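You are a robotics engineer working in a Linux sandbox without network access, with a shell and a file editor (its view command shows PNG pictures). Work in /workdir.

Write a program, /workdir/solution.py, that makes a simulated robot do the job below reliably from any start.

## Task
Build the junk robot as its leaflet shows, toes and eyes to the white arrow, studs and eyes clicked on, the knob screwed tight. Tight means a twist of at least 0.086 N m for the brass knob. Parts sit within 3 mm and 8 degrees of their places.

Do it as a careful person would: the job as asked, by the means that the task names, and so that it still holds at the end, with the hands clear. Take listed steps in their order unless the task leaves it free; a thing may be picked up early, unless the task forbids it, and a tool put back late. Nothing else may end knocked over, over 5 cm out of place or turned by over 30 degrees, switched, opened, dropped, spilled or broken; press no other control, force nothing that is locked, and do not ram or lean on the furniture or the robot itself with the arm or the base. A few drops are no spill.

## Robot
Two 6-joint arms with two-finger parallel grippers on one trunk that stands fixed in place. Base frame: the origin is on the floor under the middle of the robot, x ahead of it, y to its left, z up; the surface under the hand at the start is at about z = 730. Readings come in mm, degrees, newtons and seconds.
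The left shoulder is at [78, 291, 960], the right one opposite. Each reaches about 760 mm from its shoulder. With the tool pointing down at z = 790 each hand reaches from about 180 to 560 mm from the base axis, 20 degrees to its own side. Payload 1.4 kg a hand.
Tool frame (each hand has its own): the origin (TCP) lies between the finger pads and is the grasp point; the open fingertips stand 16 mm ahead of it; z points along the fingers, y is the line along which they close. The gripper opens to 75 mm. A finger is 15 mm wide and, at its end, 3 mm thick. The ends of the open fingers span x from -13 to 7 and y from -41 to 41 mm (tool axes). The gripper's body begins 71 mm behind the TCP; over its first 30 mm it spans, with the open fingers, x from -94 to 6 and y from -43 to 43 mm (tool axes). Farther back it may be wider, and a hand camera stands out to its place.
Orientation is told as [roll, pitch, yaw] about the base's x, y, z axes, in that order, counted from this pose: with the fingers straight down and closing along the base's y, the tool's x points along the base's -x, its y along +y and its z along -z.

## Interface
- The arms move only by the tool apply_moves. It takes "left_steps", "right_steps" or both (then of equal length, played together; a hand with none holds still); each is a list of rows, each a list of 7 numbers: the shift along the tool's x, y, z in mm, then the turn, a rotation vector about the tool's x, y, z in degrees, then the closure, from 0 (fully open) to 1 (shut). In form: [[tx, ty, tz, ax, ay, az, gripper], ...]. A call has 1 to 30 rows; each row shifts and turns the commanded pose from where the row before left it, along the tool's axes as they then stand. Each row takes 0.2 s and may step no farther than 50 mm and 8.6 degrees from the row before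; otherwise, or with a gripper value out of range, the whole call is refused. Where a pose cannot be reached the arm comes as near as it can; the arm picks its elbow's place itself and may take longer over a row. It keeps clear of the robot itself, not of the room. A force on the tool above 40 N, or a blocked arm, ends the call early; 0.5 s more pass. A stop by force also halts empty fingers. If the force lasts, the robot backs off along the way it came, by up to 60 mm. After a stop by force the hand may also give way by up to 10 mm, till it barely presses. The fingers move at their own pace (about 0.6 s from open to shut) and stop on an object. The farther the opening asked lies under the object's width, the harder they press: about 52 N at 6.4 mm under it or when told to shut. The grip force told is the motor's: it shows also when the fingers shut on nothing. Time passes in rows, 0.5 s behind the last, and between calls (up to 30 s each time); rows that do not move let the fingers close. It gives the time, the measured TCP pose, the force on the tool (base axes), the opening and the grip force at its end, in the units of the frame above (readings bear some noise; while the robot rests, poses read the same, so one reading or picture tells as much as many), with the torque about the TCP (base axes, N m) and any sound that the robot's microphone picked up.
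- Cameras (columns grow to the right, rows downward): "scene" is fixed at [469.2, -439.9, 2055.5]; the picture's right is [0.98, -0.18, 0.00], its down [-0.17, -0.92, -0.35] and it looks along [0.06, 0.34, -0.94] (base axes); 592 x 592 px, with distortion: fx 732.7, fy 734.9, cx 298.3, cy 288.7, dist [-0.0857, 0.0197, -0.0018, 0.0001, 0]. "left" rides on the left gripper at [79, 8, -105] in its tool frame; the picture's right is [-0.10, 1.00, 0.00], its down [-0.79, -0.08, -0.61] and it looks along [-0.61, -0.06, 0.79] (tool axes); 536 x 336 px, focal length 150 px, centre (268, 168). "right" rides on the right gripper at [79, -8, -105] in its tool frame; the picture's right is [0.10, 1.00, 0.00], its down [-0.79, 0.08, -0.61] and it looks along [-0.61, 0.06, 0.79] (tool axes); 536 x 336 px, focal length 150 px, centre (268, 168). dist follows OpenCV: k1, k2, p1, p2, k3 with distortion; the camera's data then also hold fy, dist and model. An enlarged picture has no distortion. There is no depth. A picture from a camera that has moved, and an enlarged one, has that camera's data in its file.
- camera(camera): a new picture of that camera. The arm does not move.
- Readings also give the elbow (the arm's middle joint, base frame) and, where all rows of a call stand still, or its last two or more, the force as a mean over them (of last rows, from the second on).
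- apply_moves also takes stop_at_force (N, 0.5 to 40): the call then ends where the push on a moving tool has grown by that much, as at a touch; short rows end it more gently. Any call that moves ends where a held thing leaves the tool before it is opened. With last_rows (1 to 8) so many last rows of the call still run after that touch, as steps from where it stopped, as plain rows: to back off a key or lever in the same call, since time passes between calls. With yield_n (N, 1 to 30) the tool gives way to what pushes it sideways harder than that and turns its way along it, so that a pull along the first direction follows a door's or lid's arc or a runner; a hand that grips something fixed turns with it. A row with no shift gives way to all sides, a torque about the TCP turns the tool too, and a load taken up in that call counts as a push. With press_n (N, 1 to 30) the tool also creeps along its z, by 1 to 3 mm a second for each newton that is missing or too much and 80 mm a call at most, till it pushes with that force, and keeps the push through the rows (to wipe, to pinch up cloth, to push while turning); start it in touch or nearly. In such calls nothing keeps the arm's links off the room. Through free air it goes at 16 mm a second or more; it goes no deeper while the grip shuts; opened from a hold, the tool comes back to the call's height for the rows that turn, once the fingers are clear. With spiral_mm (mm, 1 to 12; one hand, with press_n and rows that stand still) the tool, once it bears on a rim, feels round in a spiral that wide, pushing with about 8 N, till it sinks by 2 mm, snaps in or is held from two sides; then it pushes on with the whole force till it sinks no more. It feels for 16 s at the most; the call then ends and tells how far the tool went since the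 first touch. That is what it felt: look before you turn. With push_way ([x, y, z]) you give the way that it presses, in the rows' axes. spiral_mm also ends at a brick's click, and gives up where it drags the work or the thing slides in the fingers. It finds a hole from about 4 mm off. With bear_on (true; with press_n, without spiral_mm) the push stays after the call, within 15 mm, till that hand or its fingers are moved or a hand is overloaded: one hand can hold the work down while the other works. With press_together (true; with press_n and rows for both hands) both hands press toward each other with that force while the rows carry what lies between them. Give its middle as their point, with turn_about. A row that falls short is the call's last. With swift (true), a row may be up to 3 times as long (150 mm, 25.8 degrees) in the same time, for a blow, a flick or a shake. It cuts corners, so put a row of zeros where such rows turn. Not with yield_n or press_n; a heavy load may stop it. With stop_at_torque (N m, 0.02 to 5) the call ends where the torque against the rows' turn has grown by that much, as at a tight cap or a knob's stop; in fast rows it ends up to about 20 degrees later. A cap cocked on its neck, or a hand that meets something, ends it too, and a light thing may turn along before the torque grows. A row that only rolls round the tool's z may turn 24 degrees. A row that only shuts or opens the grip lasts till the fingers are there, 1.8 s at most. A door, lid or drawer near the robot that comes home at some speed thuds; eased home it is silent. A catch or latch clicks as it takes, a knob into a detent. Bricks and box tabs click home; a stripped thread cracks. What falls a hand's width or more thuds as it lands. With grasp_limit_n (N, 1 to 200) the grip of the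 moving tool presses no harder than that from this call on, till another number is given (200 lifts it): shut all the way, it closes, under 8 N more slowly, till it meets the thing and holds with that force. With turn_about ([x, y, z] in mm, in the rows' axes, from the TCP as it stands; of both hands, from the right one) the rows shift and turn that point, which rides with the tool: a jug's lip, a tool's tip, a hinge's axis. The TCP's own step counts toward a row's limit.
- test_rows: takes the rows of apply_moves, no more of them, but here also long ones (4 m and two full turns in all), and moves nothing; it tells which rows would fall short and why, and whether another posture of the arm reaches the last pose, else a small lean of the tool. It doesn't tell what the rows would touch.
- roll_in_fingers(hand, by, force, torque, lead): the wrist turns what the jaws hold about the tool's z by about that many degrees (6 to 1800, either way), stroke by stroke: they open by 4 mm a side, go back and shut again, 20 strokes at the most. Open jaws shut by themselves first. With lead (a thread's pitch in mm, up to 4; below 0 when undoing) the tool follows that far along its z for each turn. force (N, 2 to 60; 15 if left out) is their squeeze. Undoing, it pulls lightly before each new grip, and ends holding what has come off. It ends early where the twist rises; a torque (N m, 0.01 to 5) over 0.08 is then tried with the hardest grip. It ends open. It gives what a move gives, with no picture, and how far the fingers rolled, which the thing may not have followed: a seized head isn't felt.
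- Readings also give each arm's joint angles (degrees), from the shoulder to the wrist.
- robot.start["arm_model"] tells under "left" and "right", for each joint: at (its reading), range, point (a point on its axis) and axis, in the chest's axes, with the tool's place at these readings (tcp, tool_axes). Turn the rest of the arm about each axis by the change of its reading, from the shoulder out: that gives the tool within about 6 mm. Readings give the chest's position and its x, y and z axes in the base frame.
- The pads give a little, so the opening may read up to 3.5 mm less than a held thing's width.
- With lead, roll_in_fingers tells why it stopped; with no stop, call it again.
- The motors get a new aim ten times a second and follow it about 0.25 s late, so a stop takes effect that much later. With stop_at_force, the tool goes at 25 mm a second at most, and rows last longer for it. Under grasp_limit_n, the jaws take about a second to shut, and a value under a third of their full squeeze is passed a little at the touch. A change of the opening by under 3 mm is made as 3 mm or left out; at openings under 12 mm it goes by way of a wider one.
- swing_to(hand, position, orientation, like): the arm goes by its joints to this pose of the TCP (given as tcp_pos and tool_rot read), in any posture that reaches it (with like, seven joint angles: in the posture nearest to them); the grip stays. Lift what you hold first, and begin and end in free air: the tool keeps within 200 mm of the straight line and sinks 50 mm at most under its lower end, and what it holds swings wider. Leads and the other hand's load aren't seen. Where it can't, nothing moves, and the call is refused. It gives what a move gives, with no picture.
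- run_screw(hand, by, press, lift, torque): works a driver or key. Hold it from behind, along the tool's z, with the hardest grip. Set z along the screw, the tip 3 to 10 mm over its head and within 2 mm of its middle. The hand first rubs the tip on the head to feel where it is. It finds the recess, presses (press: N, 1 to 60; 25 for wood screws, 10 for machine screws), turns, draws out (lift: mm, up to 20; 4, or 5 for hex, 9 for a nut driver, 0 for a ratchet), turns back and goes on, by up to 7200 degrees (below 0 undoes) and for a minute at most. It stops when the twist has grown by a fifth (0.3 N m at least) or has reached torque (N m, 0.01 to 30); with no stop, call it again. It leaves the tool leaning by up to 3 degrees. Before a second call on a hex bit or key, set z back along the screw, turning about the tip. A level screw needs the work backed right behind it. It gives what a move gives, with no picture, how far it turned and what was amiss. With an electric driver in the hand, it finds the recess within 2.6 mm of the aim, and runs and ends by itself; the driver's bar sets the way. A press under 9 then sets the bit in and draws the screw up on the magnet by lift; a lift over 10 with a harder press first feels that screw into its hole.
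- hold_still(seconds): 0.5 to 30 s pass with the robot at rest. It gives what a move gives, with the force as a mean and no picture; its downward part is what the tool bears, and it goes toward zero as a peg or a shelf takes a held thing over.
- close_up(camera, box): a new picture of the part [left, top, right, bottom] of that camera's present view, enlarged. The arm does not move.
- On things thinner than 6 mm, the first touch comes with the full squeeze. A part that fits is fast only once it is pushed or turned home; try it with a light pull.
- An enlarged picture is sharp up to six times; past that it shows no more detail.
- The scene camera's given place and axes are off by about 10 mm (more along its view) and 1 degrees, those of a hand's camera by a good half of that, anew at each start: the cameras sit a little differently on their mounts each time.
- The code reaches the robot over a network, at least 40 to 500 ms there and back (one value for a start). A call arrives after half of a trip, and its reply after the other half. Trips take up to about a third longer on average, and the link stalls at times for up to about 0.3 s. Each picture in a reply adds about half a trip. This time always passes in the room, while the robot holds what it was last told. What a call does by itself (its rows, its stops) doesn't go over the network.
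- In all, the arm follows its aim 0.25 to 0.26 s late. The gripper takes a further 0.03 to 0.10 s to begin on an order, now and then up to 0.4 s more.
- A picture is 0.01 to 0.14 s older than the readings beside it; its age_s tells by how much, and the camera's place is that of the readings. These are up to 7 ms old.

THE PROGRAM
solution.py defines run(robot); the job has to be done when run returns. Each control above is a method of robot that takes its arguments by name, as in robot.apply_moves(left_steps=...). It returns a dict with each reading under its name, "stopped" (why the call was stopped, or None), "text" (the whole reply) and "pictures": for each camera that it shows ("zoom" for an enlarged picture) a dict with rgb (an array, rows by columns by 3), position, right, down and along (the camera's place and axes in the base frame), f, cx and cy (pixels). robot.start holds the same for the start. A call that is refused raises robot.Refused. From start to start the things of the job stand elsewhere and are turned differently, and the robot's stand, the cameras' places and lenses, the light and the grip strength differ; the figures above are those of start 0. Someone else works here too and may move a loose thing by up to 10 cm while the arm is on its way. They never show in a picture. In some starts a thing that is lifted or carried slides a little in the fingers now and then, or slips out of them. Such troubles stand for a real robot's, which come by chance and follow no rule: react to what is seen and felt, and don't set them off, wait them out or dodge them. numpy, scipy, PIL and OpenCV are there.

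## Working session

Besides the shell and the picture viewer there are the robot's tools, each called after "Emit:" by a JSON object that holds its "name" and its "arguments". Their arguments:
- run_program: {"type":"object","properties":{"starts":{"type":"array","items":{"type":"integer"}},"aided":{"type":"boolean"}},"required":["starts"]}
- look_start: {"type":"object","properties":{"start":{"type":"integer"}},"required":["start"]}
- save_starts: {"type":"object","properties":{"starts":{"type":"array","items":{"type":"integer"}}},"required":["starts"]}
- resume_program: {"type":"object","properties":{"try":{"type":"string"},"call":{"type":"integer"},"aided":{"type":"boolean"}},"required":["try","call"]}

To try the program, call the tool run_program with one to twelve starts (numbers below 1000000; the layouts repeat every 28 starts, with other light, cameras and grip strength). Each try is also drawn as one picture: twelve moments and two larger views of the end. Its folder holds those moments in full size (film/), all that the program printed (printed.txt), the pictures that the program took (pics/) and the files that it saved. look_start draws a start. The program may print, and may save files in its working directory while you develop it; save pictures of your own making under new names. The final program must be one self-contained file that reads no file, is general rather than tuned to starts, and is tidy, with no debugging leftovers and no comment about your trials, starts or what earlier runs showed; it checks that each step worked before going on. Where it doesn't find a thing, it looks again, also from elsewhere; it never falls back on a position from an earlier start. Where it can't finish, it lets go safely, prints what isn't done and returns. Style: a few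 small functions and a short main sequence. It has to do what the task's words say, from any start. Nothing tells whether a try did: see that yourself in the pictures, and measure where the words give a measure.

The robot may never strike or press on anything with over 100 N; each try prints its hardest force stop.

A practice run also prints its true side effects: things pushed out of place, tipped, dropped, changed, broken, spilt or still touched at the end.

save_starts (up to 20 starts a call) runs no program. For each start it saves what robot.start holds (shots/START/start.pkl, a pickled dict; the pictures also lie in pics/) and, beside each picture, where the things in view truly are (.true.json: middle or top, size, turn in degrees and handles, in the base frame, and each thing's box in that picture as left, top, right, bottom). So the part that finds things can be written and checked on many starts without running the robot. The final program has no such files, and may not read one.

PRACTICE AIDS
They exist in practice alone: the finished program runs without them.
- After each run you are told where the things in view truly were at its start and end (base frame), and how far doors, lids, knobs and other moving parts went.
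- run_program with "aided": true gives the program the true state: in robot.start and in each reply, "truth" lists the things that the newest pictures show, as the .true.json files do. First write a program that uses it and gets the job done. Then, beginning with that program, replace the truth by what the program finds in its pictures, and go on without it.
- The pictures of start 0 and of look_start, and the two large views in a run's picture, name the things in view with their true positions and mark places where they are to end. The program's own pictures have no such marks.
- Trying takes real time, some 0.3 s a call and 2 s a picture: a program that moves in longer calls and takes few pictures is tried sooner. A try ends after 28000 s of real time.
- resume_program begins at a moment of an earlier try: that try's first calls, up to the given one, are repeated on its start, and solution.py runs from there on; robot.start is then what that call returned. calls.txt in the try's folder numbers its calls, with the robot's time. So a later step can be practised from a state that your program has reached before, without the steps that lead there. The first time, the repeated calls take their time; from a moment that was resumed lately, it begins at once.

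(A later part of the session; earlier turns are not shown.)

```bash
cd /workdir/dev/src; cat 1_geo.py 2_shape.py 3_parts.py
```

```text
"""Build the junk robot. Lengths are in mm, angles in radians, poses are 4 x 4 matrices."""
from contextlib import suppress
from copy import copy
from functools import cache

import cv2
import numpy as np
from scipy.linalg import block_diag
from scipy.spatial import ConvexHull
from scipy.spatial.transform import Rotation

DEG = np.pi / 180
X, Y, Z = EYE = np.eye(3)
DOWN = np.diag([-1.0, 1.0, -1.0])
RANDOM = np.random.default_rng(0)


class Trouble(Exception):
    """A step did not work out."""


class Blocked(Trouble):
    """An arm cannot go where it should."""


# ---------------------------------------------------------------- geometry

def norm(v):
    return np.sqrt(np.square(v).sum(-1))


def unit(v):
    return v / (norm(v)[..., None] + 1e-12)


def rot(v):
    return cv2.Rodrigues(np.asarray(v, float))[0]


def rotvec(R):
    return Rotation.from_matrix(R).as_rotvec()


def pose(R=EYE, p=(0, 0, 0)):
    T = np.eye(4)
    T[:3, :3], T[:3, 3] = R, p
    return T


def shift(p):
    return pose(EYE, p)


def inv(T):
    return pose(T[:3, :3].T, -T[:3, 3] @ T[:3, :3])


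def rigid(T):
    """T without the rounding errors that products heap up."""
    R = T[:3, :3]
    return pose(1.5 * R - 0.5 * R @ R.T @ R, T[:3, 3])


def apply(T, points):
    return np.asarray(points) @ T[:3, :3].T + T[:3, 3]


def about(centre, turn):
    """The motion that turns by a rotation vector about a point."""
    R = rot(turn)
    return pose(R, centre - R @ centre)


def twisted(T, x):
    """T shifted by x[:3] and turned about its own origin by x[3:]."""
    return pose(rot(x[3:]) @ T[:3, :3], T[:3, 3] + x[:3])


def twist(A, B):
    """The x for which twisted(A, x) is B."""
    return np.r_[B[:3, 3] - A[:3, 3], rotvec(B[:3, :3] @ A[:3, :3].T)]


def arccos(c):
    return np.arccos(np.minimum(np.maximum(c, -1), 1))


def angle(a, b):
    return arccos((unit(a) * unit(b)).sum(-1))


def heading(v):
    return np.arctan2(v[1], v[0])


def wrap(a):
    return (a + np.pi) % (2 * np.pi) - np.pi
# ---------------------------------------------------------------- shapes

def lathe(*profile, at=(0, 0, 0), along=Z, sides=None):
    """Corners of a round piece with the profile (radius, height), ..."""
    sides = sides or 4 * int(2 * np.sqrt(round(max(r for r, h in profile))) + 1)
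    t = np.arange(sides) * 2 * np.pi / sides
    ring = np.c_[np.cos(t), np.sin(t), 0 * t] @ rot(np.cross(Z, along) * np.pi / 2).T
    return np.vstack([r * ring + h * along for r, h in profile]) + at


def box(x, y, z, bevel=0.0):
    """Corners of a box with the given spans."""
    corners = np.array([[a, b, c] for a in x for b in y for c in z], float)
    inward = np.sign(corners.mean(0) - corners) * bevel
    return np.vstack([corners + inward * (1 - keep) for keep in EYE]) if bevel else corners


class Piece:
    """A convex solid of one colour."""

    def __init__(self, colour, corners):
        self.colour, self.hull = colour, ConvexHull(corners)
        self.corners = self.hull.points
        self.planes = np.unique(self.hull.equations.round(5), axis=0)
        self.centre = (self.corners.max(0) + self.corners.min(0)) / 2
        self.half, self.radius = np.ptp(self.corners, axis=0) / 2, norm(self.corners - self.centre).max()

    def distance(self, points):
        return (points @ self.planes[:, :3].T + self.planes[:, 3]).max(1)

    def edges(self, step):
        """Rows of point, tangent and the normals of the two faces that meet there."""
        hull, normal = self.hull, self.hull.equations[:, :3]
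        f, k = np.nonzero(hull.neighbors > np.arange(len(normal))[:, None])
        g = hull.neighbors[f, k]
        a, b = (self.corners[hull.simplices[f, (k + i) % 3]] for i in (1, 2))
        count = np.ceil(norm(b - a) / step).astype(int) * ((normal[f] * normal[g]).sum(1) < 1 - 1e-6)
        e = np.repeat(np.arange(len(f)), count)
        t = (np.arange(len(e)) - (np.cumsum(count) - count)[e] + 0.5) / count[e]
        return np.c_[a[e] + (b - a)[e] * t[:, None], unit(b - a)[e], normal[f[e]], normal[g[e]]]

    def skin(self, step):
        """Rows of point and normal, spread over the surface."""
        faces = self.corners[self.hull.simplices]
        area = norm(np.cross(faces[:, 1] - faces[:, 0], faces[:, 2] - faces[:, 0])) / 2
        f = RANDOM.choice(len(area), int(area.sum() / step ** 2) + 1, p=area / area.sum())
        share = RANDOM.dirichlet([1, 1, 1], len(f))
        return np.c_[(faces[f] * share[..., None]).sum(1), self.hull.equations[f, :3]]


class Shape:
    """A union of convex pieces, with samples of its edges and its surface."""

    def __init__(self, *pieces, step=1.0, crease=0.5, berth=0.0):
        self.pieces, self.crease, self.berth = [Piece(*p) for p in pieces], crease, berth
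        self.colours = np.array([COLOURS[p.colour] for p in self.pieces])
        self.edges = self.outside([p.edges(step)[:0 if p.colour == "coil" else None] for p in self.pieces])
        self.skin = self.outside([p.skin(1.5 * step) for p in self.pieces])
        self.corners = np.vstack([p.corners for p in self.pieces])
        self.centre = (self.corners.max(0) + self.corners.min(0)) / 2
        self.radius = norm(self.corners - self.centre).max()
        points = np.vstack([self.edges[:, :3], self.skin[:, :3]])
        self.cloud = points[np.unique(points // (4 * step), axis=0, return_index=True)[1]]

    def outside(self, samples):
        rows = np.vstack([np.c_[s, np.full(len(s), k)] for k, s in enumerate(samples)])
        for piece in self.pieces:
            rows = rows[piece.distance(rows[:, :3]) > -0.02]
        return RANDOM.permutation(rows)

    def hides(self, eye, rays, lengths):
        """Which of the rays from the eye meet the shape before their end."""
        hidden = np.zeros(len(rays), bool)
        for piece in self.pieces:
            i = np.flatnonzero(passes(eye, rays, lengths, piece.centre, piece.radius) & ~hidden)
            if len(i):
                slope = rays[i] @ piece.planes[:, :3].T + 1e-12
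                t = -(piece.planes[:, :3] @ eye + piece.planes[:, 3] + 0.04) / slope
                enter, leave = np.where(slope < 0, t, -1e9).max(1), np.where(slope > 0, t, 1e9).min(1)
                hidden[i] = (enter < leave) & (enter < lengths[i]) & (enter > 0)
        return hidden


def passes(eye, rays, lengths, centre, radius):
    t = rays @ (centre - eye)
    return ((centre - eye) @ (centre - eye) - t * t < radius ** 2) & (t - radius < lengths) & (t + radius > 0)


class Body:
    """A shape (or a camera) at a pose, which is None while unknown. It moves along with its carrier."""

    def __init__(self, shape, T, berth=0.0):
        self.shape, self.local, self.carrier = shape, T, None
        self.berth = berth + (shape.berth if shape else 0)

    @property
    def T(self):
        return self.carrier.T @ self.local if self.carrier else self.local

    @T.setter
    def T(self, T):
        self.local = rigid(inv(self.carrier.T) @ T) if self.carrier else T

    @property
    def centre(self):
        return apply(self.T, self.shape.centre)

    def attach(self, carrier):
        T, self.carrier = self.T, carrier
        self.T = T

    def rides(self, other):
        return self is other or bool(self.carrier) and self.carrier.rides(other)


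def clearance(movers, obstacles, enough=15.0):
    """The least distance between two sets of bodies, less their berths; never more than enough."""
    centres = np.array([b.centre for b in obstacles])
    radii = np.array([b.shape.radius + b.berth for b in obstacles])
    for a in movers:
        for n in np.flatnonzero(norm(centres - a.centre) - radii < a.shape.radius + a.berth + enough):
            small, large = sorted((a, obstacles[n]), key=lambda b: b.shape.radius)
            points, berth = apply(inv(large.T) @ small.T, small.shape.cloud), small.berth + large.berth
            for piece in large.shape.pieces:
                near = points[(abs(points - piece.centre) < piece.half + enough + berth).all(1)]
                if len(near):
                    enough = min(enough, piece.distance(near).min() - berth)
    return enough
# Red over green and blue over green (as logarithms, the board being neutral), their slack, least and most brightness.
COLOURS = {"teal": (-0.45, -0.03, 0.07, -1.4, -0.1), "steel": (0.02, -0.04, 0.06, -1.2, 0.8),
           "brass": (0.2, -0.62, 0.06, -1.3, 0.7), "copper": (0.5, -0.45, 0.06, -1.3, 0.6),
           "blue": (-0.36, 0.38, 0.1, -1.4, 0.3), "iron": (0.08, -0.055, 0.035, -1.4, -0.4),
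           "white": (0.035, -0.065, 0.025, -0.6, 0.8), "cream": (0.05, -0.13, 0.025, -0.9, 0.7),
           "wood": (0.18, -0.27, 0.04, -1.0, 0.5), "red": (0.82, -0.04, 0.08, -1.5, 0.2),
           "dark": (0, 0, 9, -9, -0.6), "finger": (0.02, -0.04, 0.1, -9, -0.3), "any": (0, 0, 9, -9, 9),
           "label": (0.09, -0.19, 0.07, -1.2, 0.7), "coil": (0, 0, 9, -9, 9)}
VAGUE = ["any", "coil"]


class Kind(Shape):
    """A sort of part. Its origin is the mouth of its hole, its z runs up the hole, its front is -y.

    rests: the ways in which it can lie; grips: where the fingers can take it, as (point, width, bearings of closing);
    plain: it has no front; marks: the small pieces that alone tell its front from its back;
    swing: by how many degrees it may be turned on its peg when it is let go.
    """

    def __init__(self, name, *pieces, marks=(), rests=(0, 90, 180), grips=(), plain=True, ends_alike=False, swing=0):
        super().__init__(*pieces, *marks)
        self.name, self.grips, self.plain, self.ends_alike = name, grips, plain, ends_alike
        self.marks, self.swing = marks and Shape(*marks), 180 if plain else swing
        self.rests = [rot(np.multiply(r if np.ndim(r) else r * Y, DEG)) for r in rests]

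    def flipped(self, T, axis):
        return T @ about(self.pieces[0].centre, axis * np.pi)


def bore(radius, height):
    return "dark", lathe((radius, -0.1), (radius, height + 0.1), sides=16)


def pin(colour, radius, start, end, **where):
    return colour, lathe((radius, start), (radius, end - 1.5), (radius - 1, end), sides=12, **where)


def cog(colour, radius, hole):
    tooth = np.array([[x, s * w, z] for x, w in ((radius - 3.3, 1.9), (radius, 1.05)) for s in (1, -1) for z in (0, 2.95)])
    return [(colour, lathe((8, 1), (8, 11.2), (7.2, 12))), (colour, lathe((radius - 2.8, 0), (radius - 2.8, 3))),
            bore(hole, 12), *[(colour, tooth @ rot(Z * k * np.pi / 7)) for k in range(14)]]


ALL_ROUND = None
STAND = Kind("iron stand", ("iron", lathe((62, 0), (62, 7.7), (54.8, 15.9))),
             *[pin("steel", 3, 15, 98.2, at=(x, 0, 0)) for x in (-19, 19)],
             marks=[("white", [[x, y, z] for x, y in ((-7.1, -40), (7.1, -40), (0, -50.2)) for z in (15.9, 16.1)])],
             rests=[0], grips=[((0, 0, 141), 45.8, [90])], plain=False)
SHOE = Kind("copper shoe", ("copper", lathe((11.6, 0), (12, 0.4), (12, 11.2), (11.1, 12.1))),
            ("copper", np.vstack([box((-11.5, 11.5), (-15, -7), (0, 10), 1.4)] + [
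                lathe((8.5, 0), (10.5, 2), (10.5, 8.5), (9.1, 10), at=(x, -22.9, 0)) for x in (-1.8, 1.8)])),
            bore(3.3, 12.1), rests=(0, 90, -90, 180), plain=False,
            grips=[((0, -12, 6), 24, [0]), ((0, 0, 6), 24, [-15, 15]), ((0, -10.7, 5.5), 45.4, [80, 90, 100])])
REEL = Kind("red reel", ("red", lathe((12.35, 1), (12.35, 31))), ("wood", lathe((12.95, 0), (12.95, 2.5))),
            ("wood", lathe((12.95, 29.5), (12.95, 32))), bore(3.3, 32),
            rests=(0, 90), grips=[((0, 0, 20), 26, ALL_ROUND)], ends_alike=True)
CHINA = Kind("china bead", ("cream", lathe((8.05, 0), (10.55, 2), (10.95, 5), (10.95, 9), (10.55, 12), (8.05, 14))),
             ("any", bore(3.3, 14)[1]), rests=(0, 90), grips=[((0, 0, 7), 22, ALL_ROUND)], ends_alike=True)
TIN = Kind("tea tin", ("teal", box((-36.9, 36.9), (-22, 22), (0, 61))),
           ("steel", box((-37.9, 37.9), (-22.9, 22.9), (60.1, 69.9), 1)), pin("steel", 3, 68, 164.4),
           *[pin("brass", 2.5, 35, 57, at=(0, 0, 49), along=s * X) for s in (1, -1)],
           *[pin("brass", 2.5, 68, 77, at=(x, 0, 0)) for x in (-29, 29)],
           ("label", box((-33.7, 33.7), (-22.1, 22.1), (1.8, 22.6))),
           marks=[pin("brass", 2.5, 20, 37, at=(0, 0, 42), along=-Y)],
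           rests=(0, 90 * X, -75 * X), grips=[((0, 0, 110), 6, ALL_ROUND)], plain=False)
STUD = Kind("shoulder stud", ("brass", lathe((7.45, 0), (7.45, 7.9), (6.5, 9.9), (3.8, 11.5), (0.5, 12))), bore(2.8, 5),
            grips=[((0, 0, 5), 15, ALL_ROUND)])
COG = Kind("red cog", *cog("red", 16, 2.8), rests=(0, 135, 180),
           grips=[((0, 0, 9), 16, ALL_ROUND), ((0, 0, 1), 32, ALL_ROUND)])
LIMB = Kind("spring arm", ("brass", lathe((7.9, 0), (8.7, 0.8), (8.7, 11.2), (7.9, 12))),
            ("coil", lathe((3, 7), (3, 56), at=(0, 0, 6), along=-Y)), bore(2.8, 12),
            ("brass", box((-8.7, 8.7), (-64.4, -55.4), (0.1, 11.9), 0.8)),
            *[("brass", box((s * 8.7, s * 4.3), (-75.7, -63.4), (2.2, 9.8), 0.6)) for s in (1, -1)],
            rests=(0, 90), plain=False, ends_alike=True, swing=90,
            grips=[((0, 0, 6), 17.4, [0, -20, 20, -40, 40]), ((0, -66, 6), 16.4, [0]), ((0, -30, 6), 9.2, [0])])
COLLAR = Kind("collar cog", *cog("brass", 16.95, 3.3), rests=(0, 135, 180),
              grips=[((0, 0, 9), 16, ALL_ROUND), ((0, 0, 1), 34, ALL_ROUND)])
HEAD = Kind("spice tin", ("cream", box((-25, 25), (-18, 18), (0, 36), 0.4)), ("any", bore(3.3, 36)[1]),
            marks=[pin("brass", 2.5, 17, 25, at=(x, 0, 23), along=-Y) for x in (-12.5, 12.5)]
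            + [("dark", box((x - 1, x + 1), (-18.1, -17), (3.6, 9.6))) for x in range(-10, 11, 4)],
            rests=(0, 90, -90, 180, -90 * X), plain=False,
            grips=[((0, 0, 24), 50, [0]), ((0, 0, 36), 36, [90]), ((0, 0, 28), 61, [-36, 36])])
EYEBALL = Kind("eye", ("white", lathe((9.5, 0), (9.5, 9), (8.5, 10))),
               ("dark", lathe((4.9, 9), (4.9, 10.1), (4.5, 10.8))), bore(2.8, 5), grips=[((0, 0, 5), 19, ALL_ROUND)])
DOME = Kind("bell dome", ("copper", lathe((21.95, 0), (21.95, 9.9), (18.75, 16.3), (12.95, 20.6), (5, 22))), bore(3.3, 22),
            rests=(0, 180), grips=[((0, 0, 6), 44, ALL_ROUND)])
BLUE = Kind("blue bead", ("blue", lathe((7.05, 0), (8.7, 1.6), (9.45, 4.5), (9.45, 9.5), (8.7, 12.4), (7.05, 14))),
            bore(3.3, 14), rests=(0, 90), grips=[((0, 0, 7), 19, ALL_ROUND)], ends_alike=True)
KNOB = Kind("brass knob", ("brass", lathe((8, 4.5), (12.7, 8.3), (12.7, 16.2), (11.4, 19), (5, 21.3), (0.5, 22))),
            ("brass", lathe((6.95, 0), (6.95, 7))), bore(3.3, 5),
            rests=(0, 55, 90, 165), grips=[((0, 0, 12.5), 25.5, ALL_ROUND)])

FINGER = Shape(("finger", [[6, 0, 16], [-7, 0, 16], [5, 2.8, 16], [-6, 1.5, 16],
                           [6, 1.8, -60], [-74.3, 1.8, -60], [5, 16.3, -60], [-73.3, 3.3, -60]]),
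               ("finger", [[5, 3, -2], [-15, 1.5, -2], [5.3, 3.7, -2], [4.8, 28, -60], [5, 3, -60], [-70, 3, -60]]),
               ("finger", [[x, y, z] for x, z, thick in ((-45, -27, 3), (-95, -60, 8), (-95, -70, 8), (-20, -62, 26),
                                                         (5, -70, 28), (0, -27, 5)) for y in (2, thick)]),
               crease=-1)
HAND = Shape(("finger", box((-95, 7), (-44, 44), (-101, -69))),
             ("finger", box((-76, -12), (-32, 32), (-200, -100), 8)), step=3, berth=5)
LENS = Shape(("finger", box((-12, 12), (-12, 12), (-16, 0))), step=1, berth=9)
STALK = Shape(("finger", box((-15, 65), (-10, 10), (-122, -104))), step=2, berth=5)
WRIST = Shape(("finger", box((-32, 106), (-40, 40), (-35, 85), 12)), step=3, berth=8)
FOREARM = Shape(("finger", box((-35, 280), (-40, 40), (-10, 95), 15)), step=4, berth=8)
UPPER_ARM = Shape(("finger", box((-35, 35), (-42, 42), (-35, 300), 15)), step=4, berth=8)
BOARD_LEVEL = 742
BOARD = Shape(("any", box((-250, 250), (-165, 165), (-12, 0))), step=4)
TABLE = Shape(("any", box((-900, 900), (-900, 900), (-90, -12))), step=50)
WALL = Shape(("any", box((420, 900), (-900, 900), (-12, 900))), step=50, berth=5)
EASEL = Shape(("any", [[x, y, z] for x in (-235, 235) for y, z in ((0, 0), (200, 0), (76, 300))]), step=20, berth=5)
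TOWER = Shape(("any", lathe((60, 0), (60, 160), (15, 245))), step=4)
TRUNK = Shape(("finger", box((-200, 135), (-400, 400), (780, 900))),
              ("finger", box((-200, 40), (-120, 120), (900, 1050))), step=20, berth=26)
```

```bash
cd /workdir/dev/src; cat 4_vision.py 6_arm.py
```

```text
# ---------------------------------------------------------------- fitting shapes to pictures

def spread(shift_mm, turn_deg):
    return np.r_[np.broadcast_to(shift_mm, 3), np.broadcast_to(turn_deg, 3) * DEG]


def spread_in(T, shift_mm, turn_deg):
    """The covariance of a spread that is given along the axes of T."""
    axes = block_diag(T[:3, :3], T[:3, :3]) * spread(shift_mm, turn_deg)
    return axes @ axes.T


def flat(shift_mm, turn_deg):
    return spread([shift_mm, shift_mm, 0.001], [0.001, 0.001, turn_deg])


class View:
    """An enlarged picture and the camera that took it."""

    def __init__(self, picture, camera):
        self.rgb, self.f, self.camera = picture["rgb"], picture["f"], camera
        self.middle = np.array([picture["cx"], picture["cy"]]) - 0.5
        self.size = np.array(self.rgb.shape[1::-1])
        self.smooth = cv2.GaussianBlur(self.rgb.astype(np.float32), (0, 0), 0.7)

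    def pixels(self, points):
        c = apply(inv(self.camera.T), points)
        return c[..., :2] / np.maximum(c[..., 2:], 1) * self.f + self.middle

    def colours(self, pixels):
        return cv2.remap(self.smooth, pixels.astype(np.float32), None, cv2.INTER_LINEAR,
                         borderMode=cv2.BORDER_REPLICATE) * self.camera.gain

    def inside(self, pixels, margin=3):
        return ((pixels > margin) & (pixels < self.size - 1 - margin)).all(-1)

    def covers(self, body):
        depth = apply(inv(self.camera.T), body.centre)[2] - body.shape.radius
        return depth < 10 or self.inside(self.pixels(body.centre), -1.5 * self.f * body.shape.radius / depth)


def tints(rgb):
    red, green, blue = np.moveaxis(np.log(rgb + 12), -1, 0)
    return red - green, blue - green, (red + green + blue) / 3 - np.float32(np.log(140))


def likeness(tint, colour):
    """From 0 to 1, how well tints go with an entry of COLOURS; glare may have paled them."""
    (a, b, light), (red, blue, slack, least, most) = tint, colour
    depth = np.clip((a * red + b * blue) / (red ** 2 + blue ** 2 + 1e-9), 0.9 - 6 * np.minimum(slack, 0.06), 1.3)
    off = ((a - depth * red) ** 2 + (b - depth * blue) ** 2) / slack ** 2
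    return np.exp(-0.5 * (off + ((light - np.clip(light, least, most)) / 0.15) ** 2))


def visible(eye, points, bodies):
    """Which points none of the bodies hide from the eye."""
    rays, lengths, seen = unit(points - eye), norm(points - eye), np.ones(len(points), bool)
    for body in bodies:
        i = np.flatnonzero(passes(eye, rays, lengths, body.centre, body.shape.radius) & seen)
        if len(i):
            seen[i] = ~body.shape.hides(apply(inv(body.T), eye), rays[i] @ body.T[:3, :3], lengths[i])
    return seen


def outline(view, body, others, most=250):
    """Points on a body's visible outline and creases: place, pixel, outward direction, piece."""
    eye, rows, R = view.camera.T[:3, 3], body.shape.edges, body.T[:3, :3]
    back = unit(apply(inv(body.T), eye) - rows[:, :3])
    f, g = (back * rows[:, 6:9]).sum(1), (back * rows[:, 9:12]).sum(1)
    sharp = (rows[:, 6:9] * rows[:, 9:12]).sum(1) < body.shape.crease
    rows = rows[(f * g < 0) | ((f > 0.15) & (g > 0.15) & sharp)]
    points = apply(body.T, rows[:, :3])
    pixels = view.pixels(points)
    i = np.flatnonzero(view.inside(pixels))
    i = i[np.sort(np.unique(pixels[i] // 2 @ [1, 4096], return_index=True)[1])[:2 * most]]
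    i = i[visible(eye, points[i], {body, *others})][:most]
    rows, points, pixels = rows[i], points[i], pixels[i]
    across = unit(view.pixels(points + 0.01 * rows[:, 3:6] @ R.T) - pixels)[:, ::-1] * [1, -1]
    out = view.pixels(points + 0.01 * (rows[:, 6:9] + rows[:, 9:12]) @ R.T) - pixels
    return points, pixels, across * np.sign((out * across).sum(1))[:, None], rows[:, -1].astype(int)


def contrast(a, b):
    """How much two colours differ; shading counts little."""
    d = a - b
    grey = d.mean(-1, keepdims=True)
    return norm(2 * (d - grey) + 0.6 * grey)


def edges_near(view, pixels, across, expected, reach):
    """Edges of the picture across each outline point: which point, offset in pixels, strength."""
    line = pixels[:, None] + across[:, None] * np.arange(-reach - 2, reach + 3)[:, None]
    side = across[:, None, ::-1] * [1, -1]
    left, right = view.colours(line - side), view.colours(line + side)
    colour = (left + right) / 2
    slope = np.maximum(contrast(colour[:, 2:], colour[:, :-2]) - contrast(left, right)[:, 1:-1], 0)
    a, b, c = slope[:, :-2], slope[:, 1:-1], slope[:, 2:]
    level = b / (colour[:, 2:-2].mean(2) + 25)
    i, k = np.nonzero((b >= a) & (b > c) & (level > 0.02))
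    offset = k - reach + (a - c)[i, k] / (2 * (a - 2 * b + c)[i, k])
    inner, outer = (likeness(tints(colour[i, k + n]), expected[i].T) if len(i) else 0 for n in (0, 4))
    vivid = norm(expected[i, :2]) > 0.25
    level = level[i, k] * (0.25 + 0.75 * inner) * (1 - 0.5 * outer * vivid)
    return i, offset, level / (level + 0.06) * (0.7 + 0.3 * inner)


def search(J, i, offset, strength, reach, covariance):
    """The change of poses, drawn from their spread, that lays most outline points on edges."""
    table = np.zeros((len(J), 2 * reach + 3), np.float32)
    table[i, np.rint(offset).astype(int) + reach + 1] = strength ** 2
    some = RANDOM.permutation(len(J))[:200]
    tries = RANDOM.standard_normal((1000, J.shape[1])) @ np.linalg.cholesky(covariance).T
    for blur in np.maximum(reach / np.array([4, 6, 9, 13, 20]), 0.8):
        wide = cv2.GaussianBlur(cv2.dilate(table[some], np.ones((1, 2 * int(blur) + 1))), (0, 1), blur)
        wide[:, [0, -1]] = 0
        column = np.clip(np.rint(tries @ J[some].T).astype(int) + reach + 1, 0, 2 * reach + 2)
        best = tries[np.argsort(-wide[np.arange(len(some)), column].sum(1))[:50]]
        a, b, c = best[RANDOM.integers(0, 50, (3, 950))]
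        tries = np.vstack([best, a + 0.4 * (b - c)])
    return best[0]


def fit(views, bodies, free, others=(), reaches=(12, 5, 3)):
    """Move the free bodies and cameras until the outlines of the bodies lie on the pictures' edges.

    free gives for each the spread of its shift and turn. Returns each body's share of matched outline.
    """
    covariance = block_diag(*[np.diag(np.square(s)) if np.ndim(s) == 1 else s for s in free.values()])
    prior, x = np.linalg.inv(covariance), np.zeros(len(covariance))
    before = [(b.local @ inv(b.T), b.T) for b in free]
    for reach in reaches:
        found, total = [], 0
        for view in views:
            for n, body in enumerate(bodies):
                points, pixels, across, piece = outline(view, body, [*bodies, *others]) if view.covers(body) else [[]] * 4
                if len(points) < 4:
                    continue
                c = apply(inv(view.camera.T), points)
                g = np.c_[across, -(across * c[:, :2]).sum(1) / c[:, 2]] * view.f / c[:, 2:] @ view.camera.T[:3, :3].T
                J = np.hstack([np.c_[g, np.cross(points - b.T[:3, 3], g)] * (body.rides(b) - (b is view.camera))
                               for b in free])
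                i, offset, strength = edges_near(view, pixels, across, body.shape.colours[piece], reach)
                found.append((J, np.full(len(J), n), i + total, offset, strength))
                total += len(J)
        if not found:
            return np.zeros(len(bodies))
        J, owner, i, offset, strength = map(np.concatenate, zip(*found))
        step = search(J, i, offset, strength, reach, covariance) if reach == reaches[0] > 6 else 0 * x
        for blur in np.geomspace(max(reach / 5, 1), max(reach / 12, 0.7), 6):
            pull = strength ** 2 * np.exp(-0.5 * ((offset - (J @ step)[i]) / blur) ** 2)
            weight = np.bincount(i, pull, total)
            aim = np.bincount(i, pull * offset, total) / (weight + 1e-12)
            weight = weight / (weight + 0.15)
            A = J.T * weight / (2 * blur) ** 2
            step = np.linalg.solve(A @ J + prior, A @ aim - prior @ x)
        x += step
        for b, (to_carrier, T), change in zip(free, before, x.reshape(-1, 6)):
            b.local = rigid(to_carrier @ twisted(T, change))
    return np.bincount(owner, weight, len(bodies)) / (np.bincount(owner, minlength=len(bodies)) + 5)


def surface(view, body, others, most=300):
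    """Colours seen on a body's visible surface, and the piece of each."""
    eye, rows = view.camera.T[:3, 3], body.shape.skin
    rows = rows[(unit(apply(inv(body.T), eye) - rows[:, :3]) * rows[:, 3:6]).sum(1) > 0.25]
    rows = rows[view.inside(view.pixels(apply(body.T, rows[:, :3])))][:most]
    rows = rows[visible(eye, apply(body.T, rows[:, :3]), {body, *others})]
    if not len(rows):
        return np.zeros((0, 3)), np.zeros(0, int)
    return view.colours(view.pixels(apply(body.T, rows[None, :, :3])))[0], rows[:, -1].astype(int)


def colour_match(views, body, others):
    """From 0 to 1, how well the pictures show a body's colours where it is thought to be."""
    colours, piece = map(np.concatenate, zip(*[surface(view, body, others) for view in views]))
    names = np.array([p.colour for p in body.shape.pieces])[piece]
    like = likeness(tints(colours), body.shape.colours[piece].T)
    groups = [like[names == name] for name in set(names) - set(VAGUE)]
    return sum(g.sum() / np.sqrt(len(g)) for g in groups) / (sum(np.sqrt(len(g)) for g in groups) + 0.5)
# ---------------------------------------------------------------- the arms

LINKS = ((Z, (0, 0, 0)), (Y, (20, 0, 0)), (Y, (0, 0, 264)), (Y, (245, 0, 60)), (Z, (74, 0, 0)), (X, (0, 0, 0)))
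FLANGE = pose(rot(Y * np.pi / 2), (166.35, 0, -44.05))
LOWEST = np.array([-135, -80, -54, -80, -81, -111]) * DEG
HIGHEST = np.array([135, 110, 79, 81, 81, 111]) * DEG
FRICTION = np.array([0.3, 1.4, 1.1, 1.0, 0.9, 0.75]) * DEG
STIFFNESS = np.array([75, 78, 80, 13, 13, 13]) * 1000.0
BREAKAWAY = np.array([0.7, 2.6, 2.1, 1.7, 1.3, 1.4]) * DEG


def frames(q):
    """The poses of an arm's links and, last, of its tool, seen from its shoulder."""
    chain = [np.eye(4)]
    for (axis, offset), turn in zip(LINKS, q):
        chain.append(chain[-1] @ pose(rot(axis * turn), offset))
    return chain[1:] + [chain[-1] @ FLANGE]


def joints(T):
    """The joint angles for one tool pose or many, seen from the shoulder; beyond the limits where out of reach."""
    def turned(a, b, by):
        return a * np.cos(by) + b * np.sin(by), b * np.cos(by) - a * np.sin(by)

    x, y, z, p = T[..., :3, :].T
    wrist = p - 166.35 * z - 44.05 * x
    swing = heading(wrist)
    (zx, zy), (yx, yy) = turned(z[0], z[1], swing), turned(y[0], y[1], swing)
    pitch, aside = np.arctan2(-z[2], zx), np.pi / 2 - arccos(zy)
    yz, yx = turned(y[2], yx, pitch)
    out, up = np.hypot(*wrist[:2]) - 20 - 74 * np.cos(pitch), wrist[2] + 74 * np.sin(pitch)
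    upper, fore, span = 264, np.hypot(245, 60), np.hypot(out, up)
    shoulder = np.arctan2(out, up) - arccos((upper ** 2 + span ** 2 - fore ** 2) / (2 * upper * span))
    elbow = np.arctan2(245, -60) - arccos((upper ** 2 + fore ** 2 - span ** 2) / (2 * upper * fore))
    return np.array([swing, shoulder, elbow, pitch - shoulder - elbow, aside, np.arctan2(yz, turned(yx, yy, aside)[1])]).T


def levers(q):
    """The lever in metres with which the hand's weight bears on each joint."""
    q, pitch = q.T, q[..., 1:4].sum(-1)
    wrist, none = (0.074 + 0.09 * np.cos(q[4])) * np.cos(pitch), 0 * pitch
    elbow = wrist / 2 + 0.252 * np.cos(q[1] + q[2] - 0.24)
    return np.array([none, elbow + 0.4 * np.sin(q[1]), elbow, wrist, -0.09 * np.sin(q[4]) * np.sin(pitch), none]).T


def leeway(q):
    """How far the joints are from their limits; below zero where they cannot be taken."""
    return np.minimum(q - LOWEST, HIGHEST - q).min(-1)


def fingers(T, gap):
    return [Body(FINGER, T @ pose(np.diag([1, s, 1]), Y * s * gap / 2)) for s in (1, -1)]


class Camera(Body):
    def __init__(self, robot, name):
        self.robot, self.name, self.data = robot, name, robot.start["pictures"][name]
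        axes = Rotation.from_matrix(np.array([self.data[k] for k in ("right", "down", "along")]).T)
        super().__init__(None, pose(axes.as_matrix(), self.data["position"]))
        self.size, self.gain = np.array(self.data["rgb"].shape[1::-1]), np.ones(3, np.float32)

    def pixels(self, points):
        c = apply(inv(self.T), points)
        u = c[..., :2] / np.maximum(c[..., 2:], 1)
        u = u * (1 + self.data.get("dist", [0])[0] * np.minimum(norm(u), 1)[..., None] ** 2)
        return u * self.data["f"] + [self.data["cx"], self.data["cy"]]

    def zoom(self, middle, half):
        half = self.size * np.clip(np.max(half / self.size), 1 / 12, 1 / 2)
        middle = np.clip(middle, half, self.size - half)
        corners = [int(round(v)) for v in (*(middle - half), *(middle + half))]
        return View(self.robot.close_up(camera=self.name, box=corners)["pictures"]["zoom"], self)

    def view(self, centre, radius):
        """A picture of what lies within a radius of a point."""
        pixels = self.pixels(centre + radius * np.vstack([self.T[:3, :2].T, -self.T[:3, :2].T]))
        return self.zoom(pixels.mean(0), np.ptp(pixels, axis=0) / 2)


class Arm:
    """One arm: its readings, what it was told, and how its true pose differs from the one read."""

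    def __init__(self, robot, side, crew):
        self.robot, self.side, self.crew, self.sign = robot, side, crew, 1 if side == "left" else -1
        self.shoulder, self.camera = np.array([60.0, 300 * self.sign, 960]), Camera(robot, side)
        self.errors, self.bias, self.sightings = np.zeros(21), np.zeros(6), []
        self.lead, self.breakaway = np.array([-FRICTION, FRICTION]), np.array([BREAKAWAY, BREAKAWAY])
        self.held, self.opening, self.clicks = None, 75.0, 0
        self.mount = inv(shift(self.shoulder) @ self.pose_read(robot.start)) @ self.camera.T
        self.read(robot.start)
        self.told = self.q

    def pose_read(self, reply):
        R = Rotation.from_euler("xyz", reply[self.side + "_tool_rot"], degrees=True).as_matrix() @ DOWN
        return pose(R, reply[self.side + "_tcp_pos"] - self.shoulder)

    def read(self, reply):
        self.q, self.gap = joints(self.pose_read(reply)), reply[self.side + "_finger_gap"]
        self.force = np.array(reply[self.side + "_contact_force"])
        self.refresh()

    def refresh(self):
        self.camera.T = self.tool(self.q) @ self.mount

    @property
    def T(self):
        return self.camera.T @ inv(self.mount)

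    @property
    def hold(self):
        """The pose of the held part in the tool's frame."""
        return self.mount @ self.held.local

    def believe_camera(self):
        """Take the camera's fitted pose as true for the postures near this one."""
        self.bias = self.bias + (self.solve(self.T) - self.q).clip(-0.1, 0.1)

    def links(self, q, errors=None):
        e = self.errors if errors is None else errors
        q = q + e[3:9] + (self.bias if errors is None else 0)
        chain = shift(self.shoulder + e[:3]) @ frames(q + e[9:15] * levers(q))
        chain[-1] = chain[-1] @ pose(rot(e[18:]), e[15:18])
        return chain

    def tool(self, q):
        """Where the tool truly is when the joints read q."""
        return self.links(q)[-1]

    def solve(self, T):
        """What the joints read when the tool truly is at T."""
        e = self.errors
        q = joints(shift(-self.shoulder - e[:3]) @ T @ inv(pose(rot(e[18:]), e[15:18])))
        return q - e[9:15] * levers(q) - e[3:9] - self.bias

    def hand(self, T, gap):
        return fingers(T, gap) + [Body(HAND, T), Body(STALK, T), Body(LENS, T @ self.mount)]

    def bodies(self, q=None, gap=None, laden=True):
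        chain = self.links(self.q if q is None else q)
        load = [Body(self.held.shape, chain[-1] @ self.hold)] if self.held and laden else []
        return self.hand(chain[-1], gap or self.gap) + load + [Body(WRIST, chain[3]), Body(FOREARM, chain[2])]

    def whole(self, q=None, laden=True):
        """All of the arm, with the berth that the other arm has to give it."""
        upper = Body(UPPER_ARM, self.links(self.q if q is None else q)[1])
        return [Body(b.shape, b.T, 18) for b in self.bodies(q, laden=laden) + [upper]]

    def call(self, control, **arguments):
        try:
            reply = getattr(self.robot, control)(**arguments)
        except self.robot.Refused as refusal:
            raise Trouble(refusal) from None
        for arm in self.crew:
            arm.read(reply)
        self.clicks += any(sound in str(reply.get("heard")) for sound in ("snap", "click"))
        return reply

    def resync(self):
        """Make the commanded pose known again: it becomes the pose read."""
        self.told, T = self.q, frames(self.q)[-1]
        turn = Rotation.from_matrix(T[:3, :3] @ DOWN).as_euler("xyz", degrees=True)
        self.call("swing_to", hand=self.side, position=(T[:3, 3] + self.shoulder).tolist(), orientation=turn.tolist())

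    def play(self, commands, **options):
        """Send joint commands, one a row."""
        path = [self.told]
        for q in commands:
            x = twist(frames(path[-1])[-1], frames(q)[-1])
            path += list(np.linspace(path[-1], q, int(max(norm(x[:3]) / 47, norm(x[3:]) / DEG / 8.2)) + 2)[1:])
        for first in range(0, len(path) - 1, 30):
            chunk = path[first:first + 31]
            steps = [inv(frames(a)[-1]) @ frames(b)[-1] for a, b in zip(chunk, chunk[1:])]
            rows = [np.r_[s[:3, 3], rotvec(s[:3, :3]) / DEG, 1 - self.opening / 75].tolist() for s in steps]
            reply = self.call("apply_moves", **{self.side + "_steps": rows}, **options)
            self.told = chunk[-1]
            if reply["stopped"] or "short by" in reply["text"]:
                self.resync()
                raise Trouble(reply["stopped"]) if reply["stopped"] else Blocked(f"the {self.side} arm falls short")
        return reply

    def glide(self, way, pace=30.0, free=True, **options):
        """Go through joint waypoints at pace mm a row, leading each joint by its friction."""
        path = [self.q]
        for q in np.clip(way, LOWEST - 3 * DEG, HIGHEST + 3 * DEG):
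            d = abs(q - path[-1])
            lengths = [twist(frames(a)[-1], frames(a + (q - path[-1]) / 20)[-1]) for a in np.linspace(path[-1], q, 4)]
            rows = max(max(norm(t[:3]), norm(t[3:]) * 300) for t in lengths) * 20 / pace
            path += list(np.linspace(path[-1], q, int(max(rows, d.max() * 150 / pace)) + 2)[1:])
        path, sense, turned = np.array(path), np.zeros(6), self.q
        commands = []
        for n in range(1, len(path)):
            ahead = np.where(abs(path[n] - turned) > 0.1 * DEG, np.sign(path[n] - turned), 0)
            sense, turned = np.where(ahead, ahead, sense), np.where(ahead, path[n], turned)
            lead = self.lead.mean(0) + sense * np.ptp(self.lead, axis=0) / 2
            if n == 1 or abs(lead - (commands[-1] - path[n - 1])).max() > DEG:
                commands.append(path[n - 1] + (self.lead.mean(0) + lead) / 2)
            commands.append(path[n] + lead)
        reply = self.play(commands + [commands[-1]] * 2 + [path[-1] + self.lead.mean(0)], **options)
        if free:
            miss = np.clip(path[-1] - self.q, -0.6 * DEG, 0.6 * DEG)
            self.lead += 0.5 * miss * [sense < 0, sense > 0]
            self.lead = np.clip(self.lead * [[-1], [1]], 0.1 * FRICTION, 2.2 * FRICTION) * [[-1], [1]]
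        return reply

    def go(self, T, pace, free=True, **options):
        """Take the tool to a pose by the straight way."""
        x = twist(self.T, T)
        count = int(max(norm(x[:3]), norm(x[3:]) * 150) / 15) + 1
        return self.glide([self.solve(twisted(self.T, x * (n + 1) / count)) for n in range(count)], pace, free, **options)

    def circle(self, centre, turn, pace, sink=0.0, **options):
        """Swing the tool round the upright line through a point."""
        poses = [shift(-Z * sink) @ about(centre, Z * t) @ self.T for t in np.linspace(0, turn, int(abs(turn) * 4) + 2)]
        return self.glide([self.solve(T) for T in poses[1:]], pace, False, **options)

    def nudge(self, change):
        """Turn joints by a fraction of a degree, each with a short pulse past its friction."""
        before, side, sense = self.q, (change > 0).astype(int), np.sign(change)
        rest = before + self.lead.mean(0)
        self.play([rest + sense * self.breakaway[side, range(6)] + 2 * np.clip(change, -0.8 * DEG, 0.8 * DEG), rest + change])
        self.breakaway[side, range(6)] += np.clip(1.2 * sense * (change - (self.q - before)), -0.4 * DEG, 0.3 * DEG)
        self.breakaway = np.clip(self.breakaway, 0.4 * BREAKAWAY, 1.7 * BREAKAWAY)

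    def sway(self, q, point):
        """How a point (in the tool's frame) moves with each joint."""
        chain = self.links(q)
        axes = [T[:3, :3] @ axis for T, (axis, _) in zip(chain, LINKS)]
        return np.cross(axes, apply(chain[-1], point) - chain[:-1, :3, 3])

    def stroke(self, q, point, way):
        """The one joint that moves a point most nearly that way: its turn for a mm, and the way it truly goes."""
        sway = self.sway(q, point)
        n = np.argmax(abs(sway @ way) / (norm(sway) + 25))
        sense = np.sign(sway[n] @ way)
        return np.eye(6)[n] * sense / norm(sway[n]), unit(sway[n]) * sense

    def trim(self, goal, points, axis, across, along):
        """Nudge the tool until points (in the tool's frame) are where the goal has them, within the two tolerances."""
        W = ((EYE - np.outer(axis, axis)) / across + np.outer(axis, axis) / along) / np.sqrt(len(points))
        wrist = [3, 4, 5][:1 + len(points)]
        for n in range(14):
            miss = ((apply(goal, points) - apply(self.T, points)) @ W).ravel()
            if norm(miss) < 1:
                log("  trim", n, np.linalg.solve(W, miss[:3]))
                return True
            J, choices = np.hstack([self.sway(self.q, point) @ W for point in points]), []
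            for used, price in ((wrist, 0), (wrist + [0], 0.3), (wrist + [1], 0.6), (wrist + [2], 0.6)):
                change = np.zeros(6)
                change[used] = np.linalg.solve(J[used] @ J[used].T + 200 * np.eye(len(used)), J[used] @ miss)
                choices.append((norm(change @ J - miss) ** 2 + 800 * change @ change + price, change))
            change = min(choices, key=lambda c: c[0])[1]
            self.nudge(change * (norm(J) * abs(change) > 0.4) / max(1, abs(change).max() / (1.5 * DEG)))
        log("  trim failed", np.linalg.solve(W, miss[:3]))
        return False

    def push(self, force, point):
        """Press with a force at a point (in the tool's frame), then ease off."""
        lead = self.sway(self.q, point) @ force / STIFFNESS
        ramp = np.r_[np.linspace(0, 1, int(norm(force) / 2) + 2), 1, 1, 1, 0.7, 0.4, 0.1]
        return self.play(self.q + self.lead.mean(0) + np.outer(ramp, lead))

    def grip(self, opening, **options):
        self.opening = float(np.clip(opening, 0, 75))
        return self.play([self.told], **options)
```

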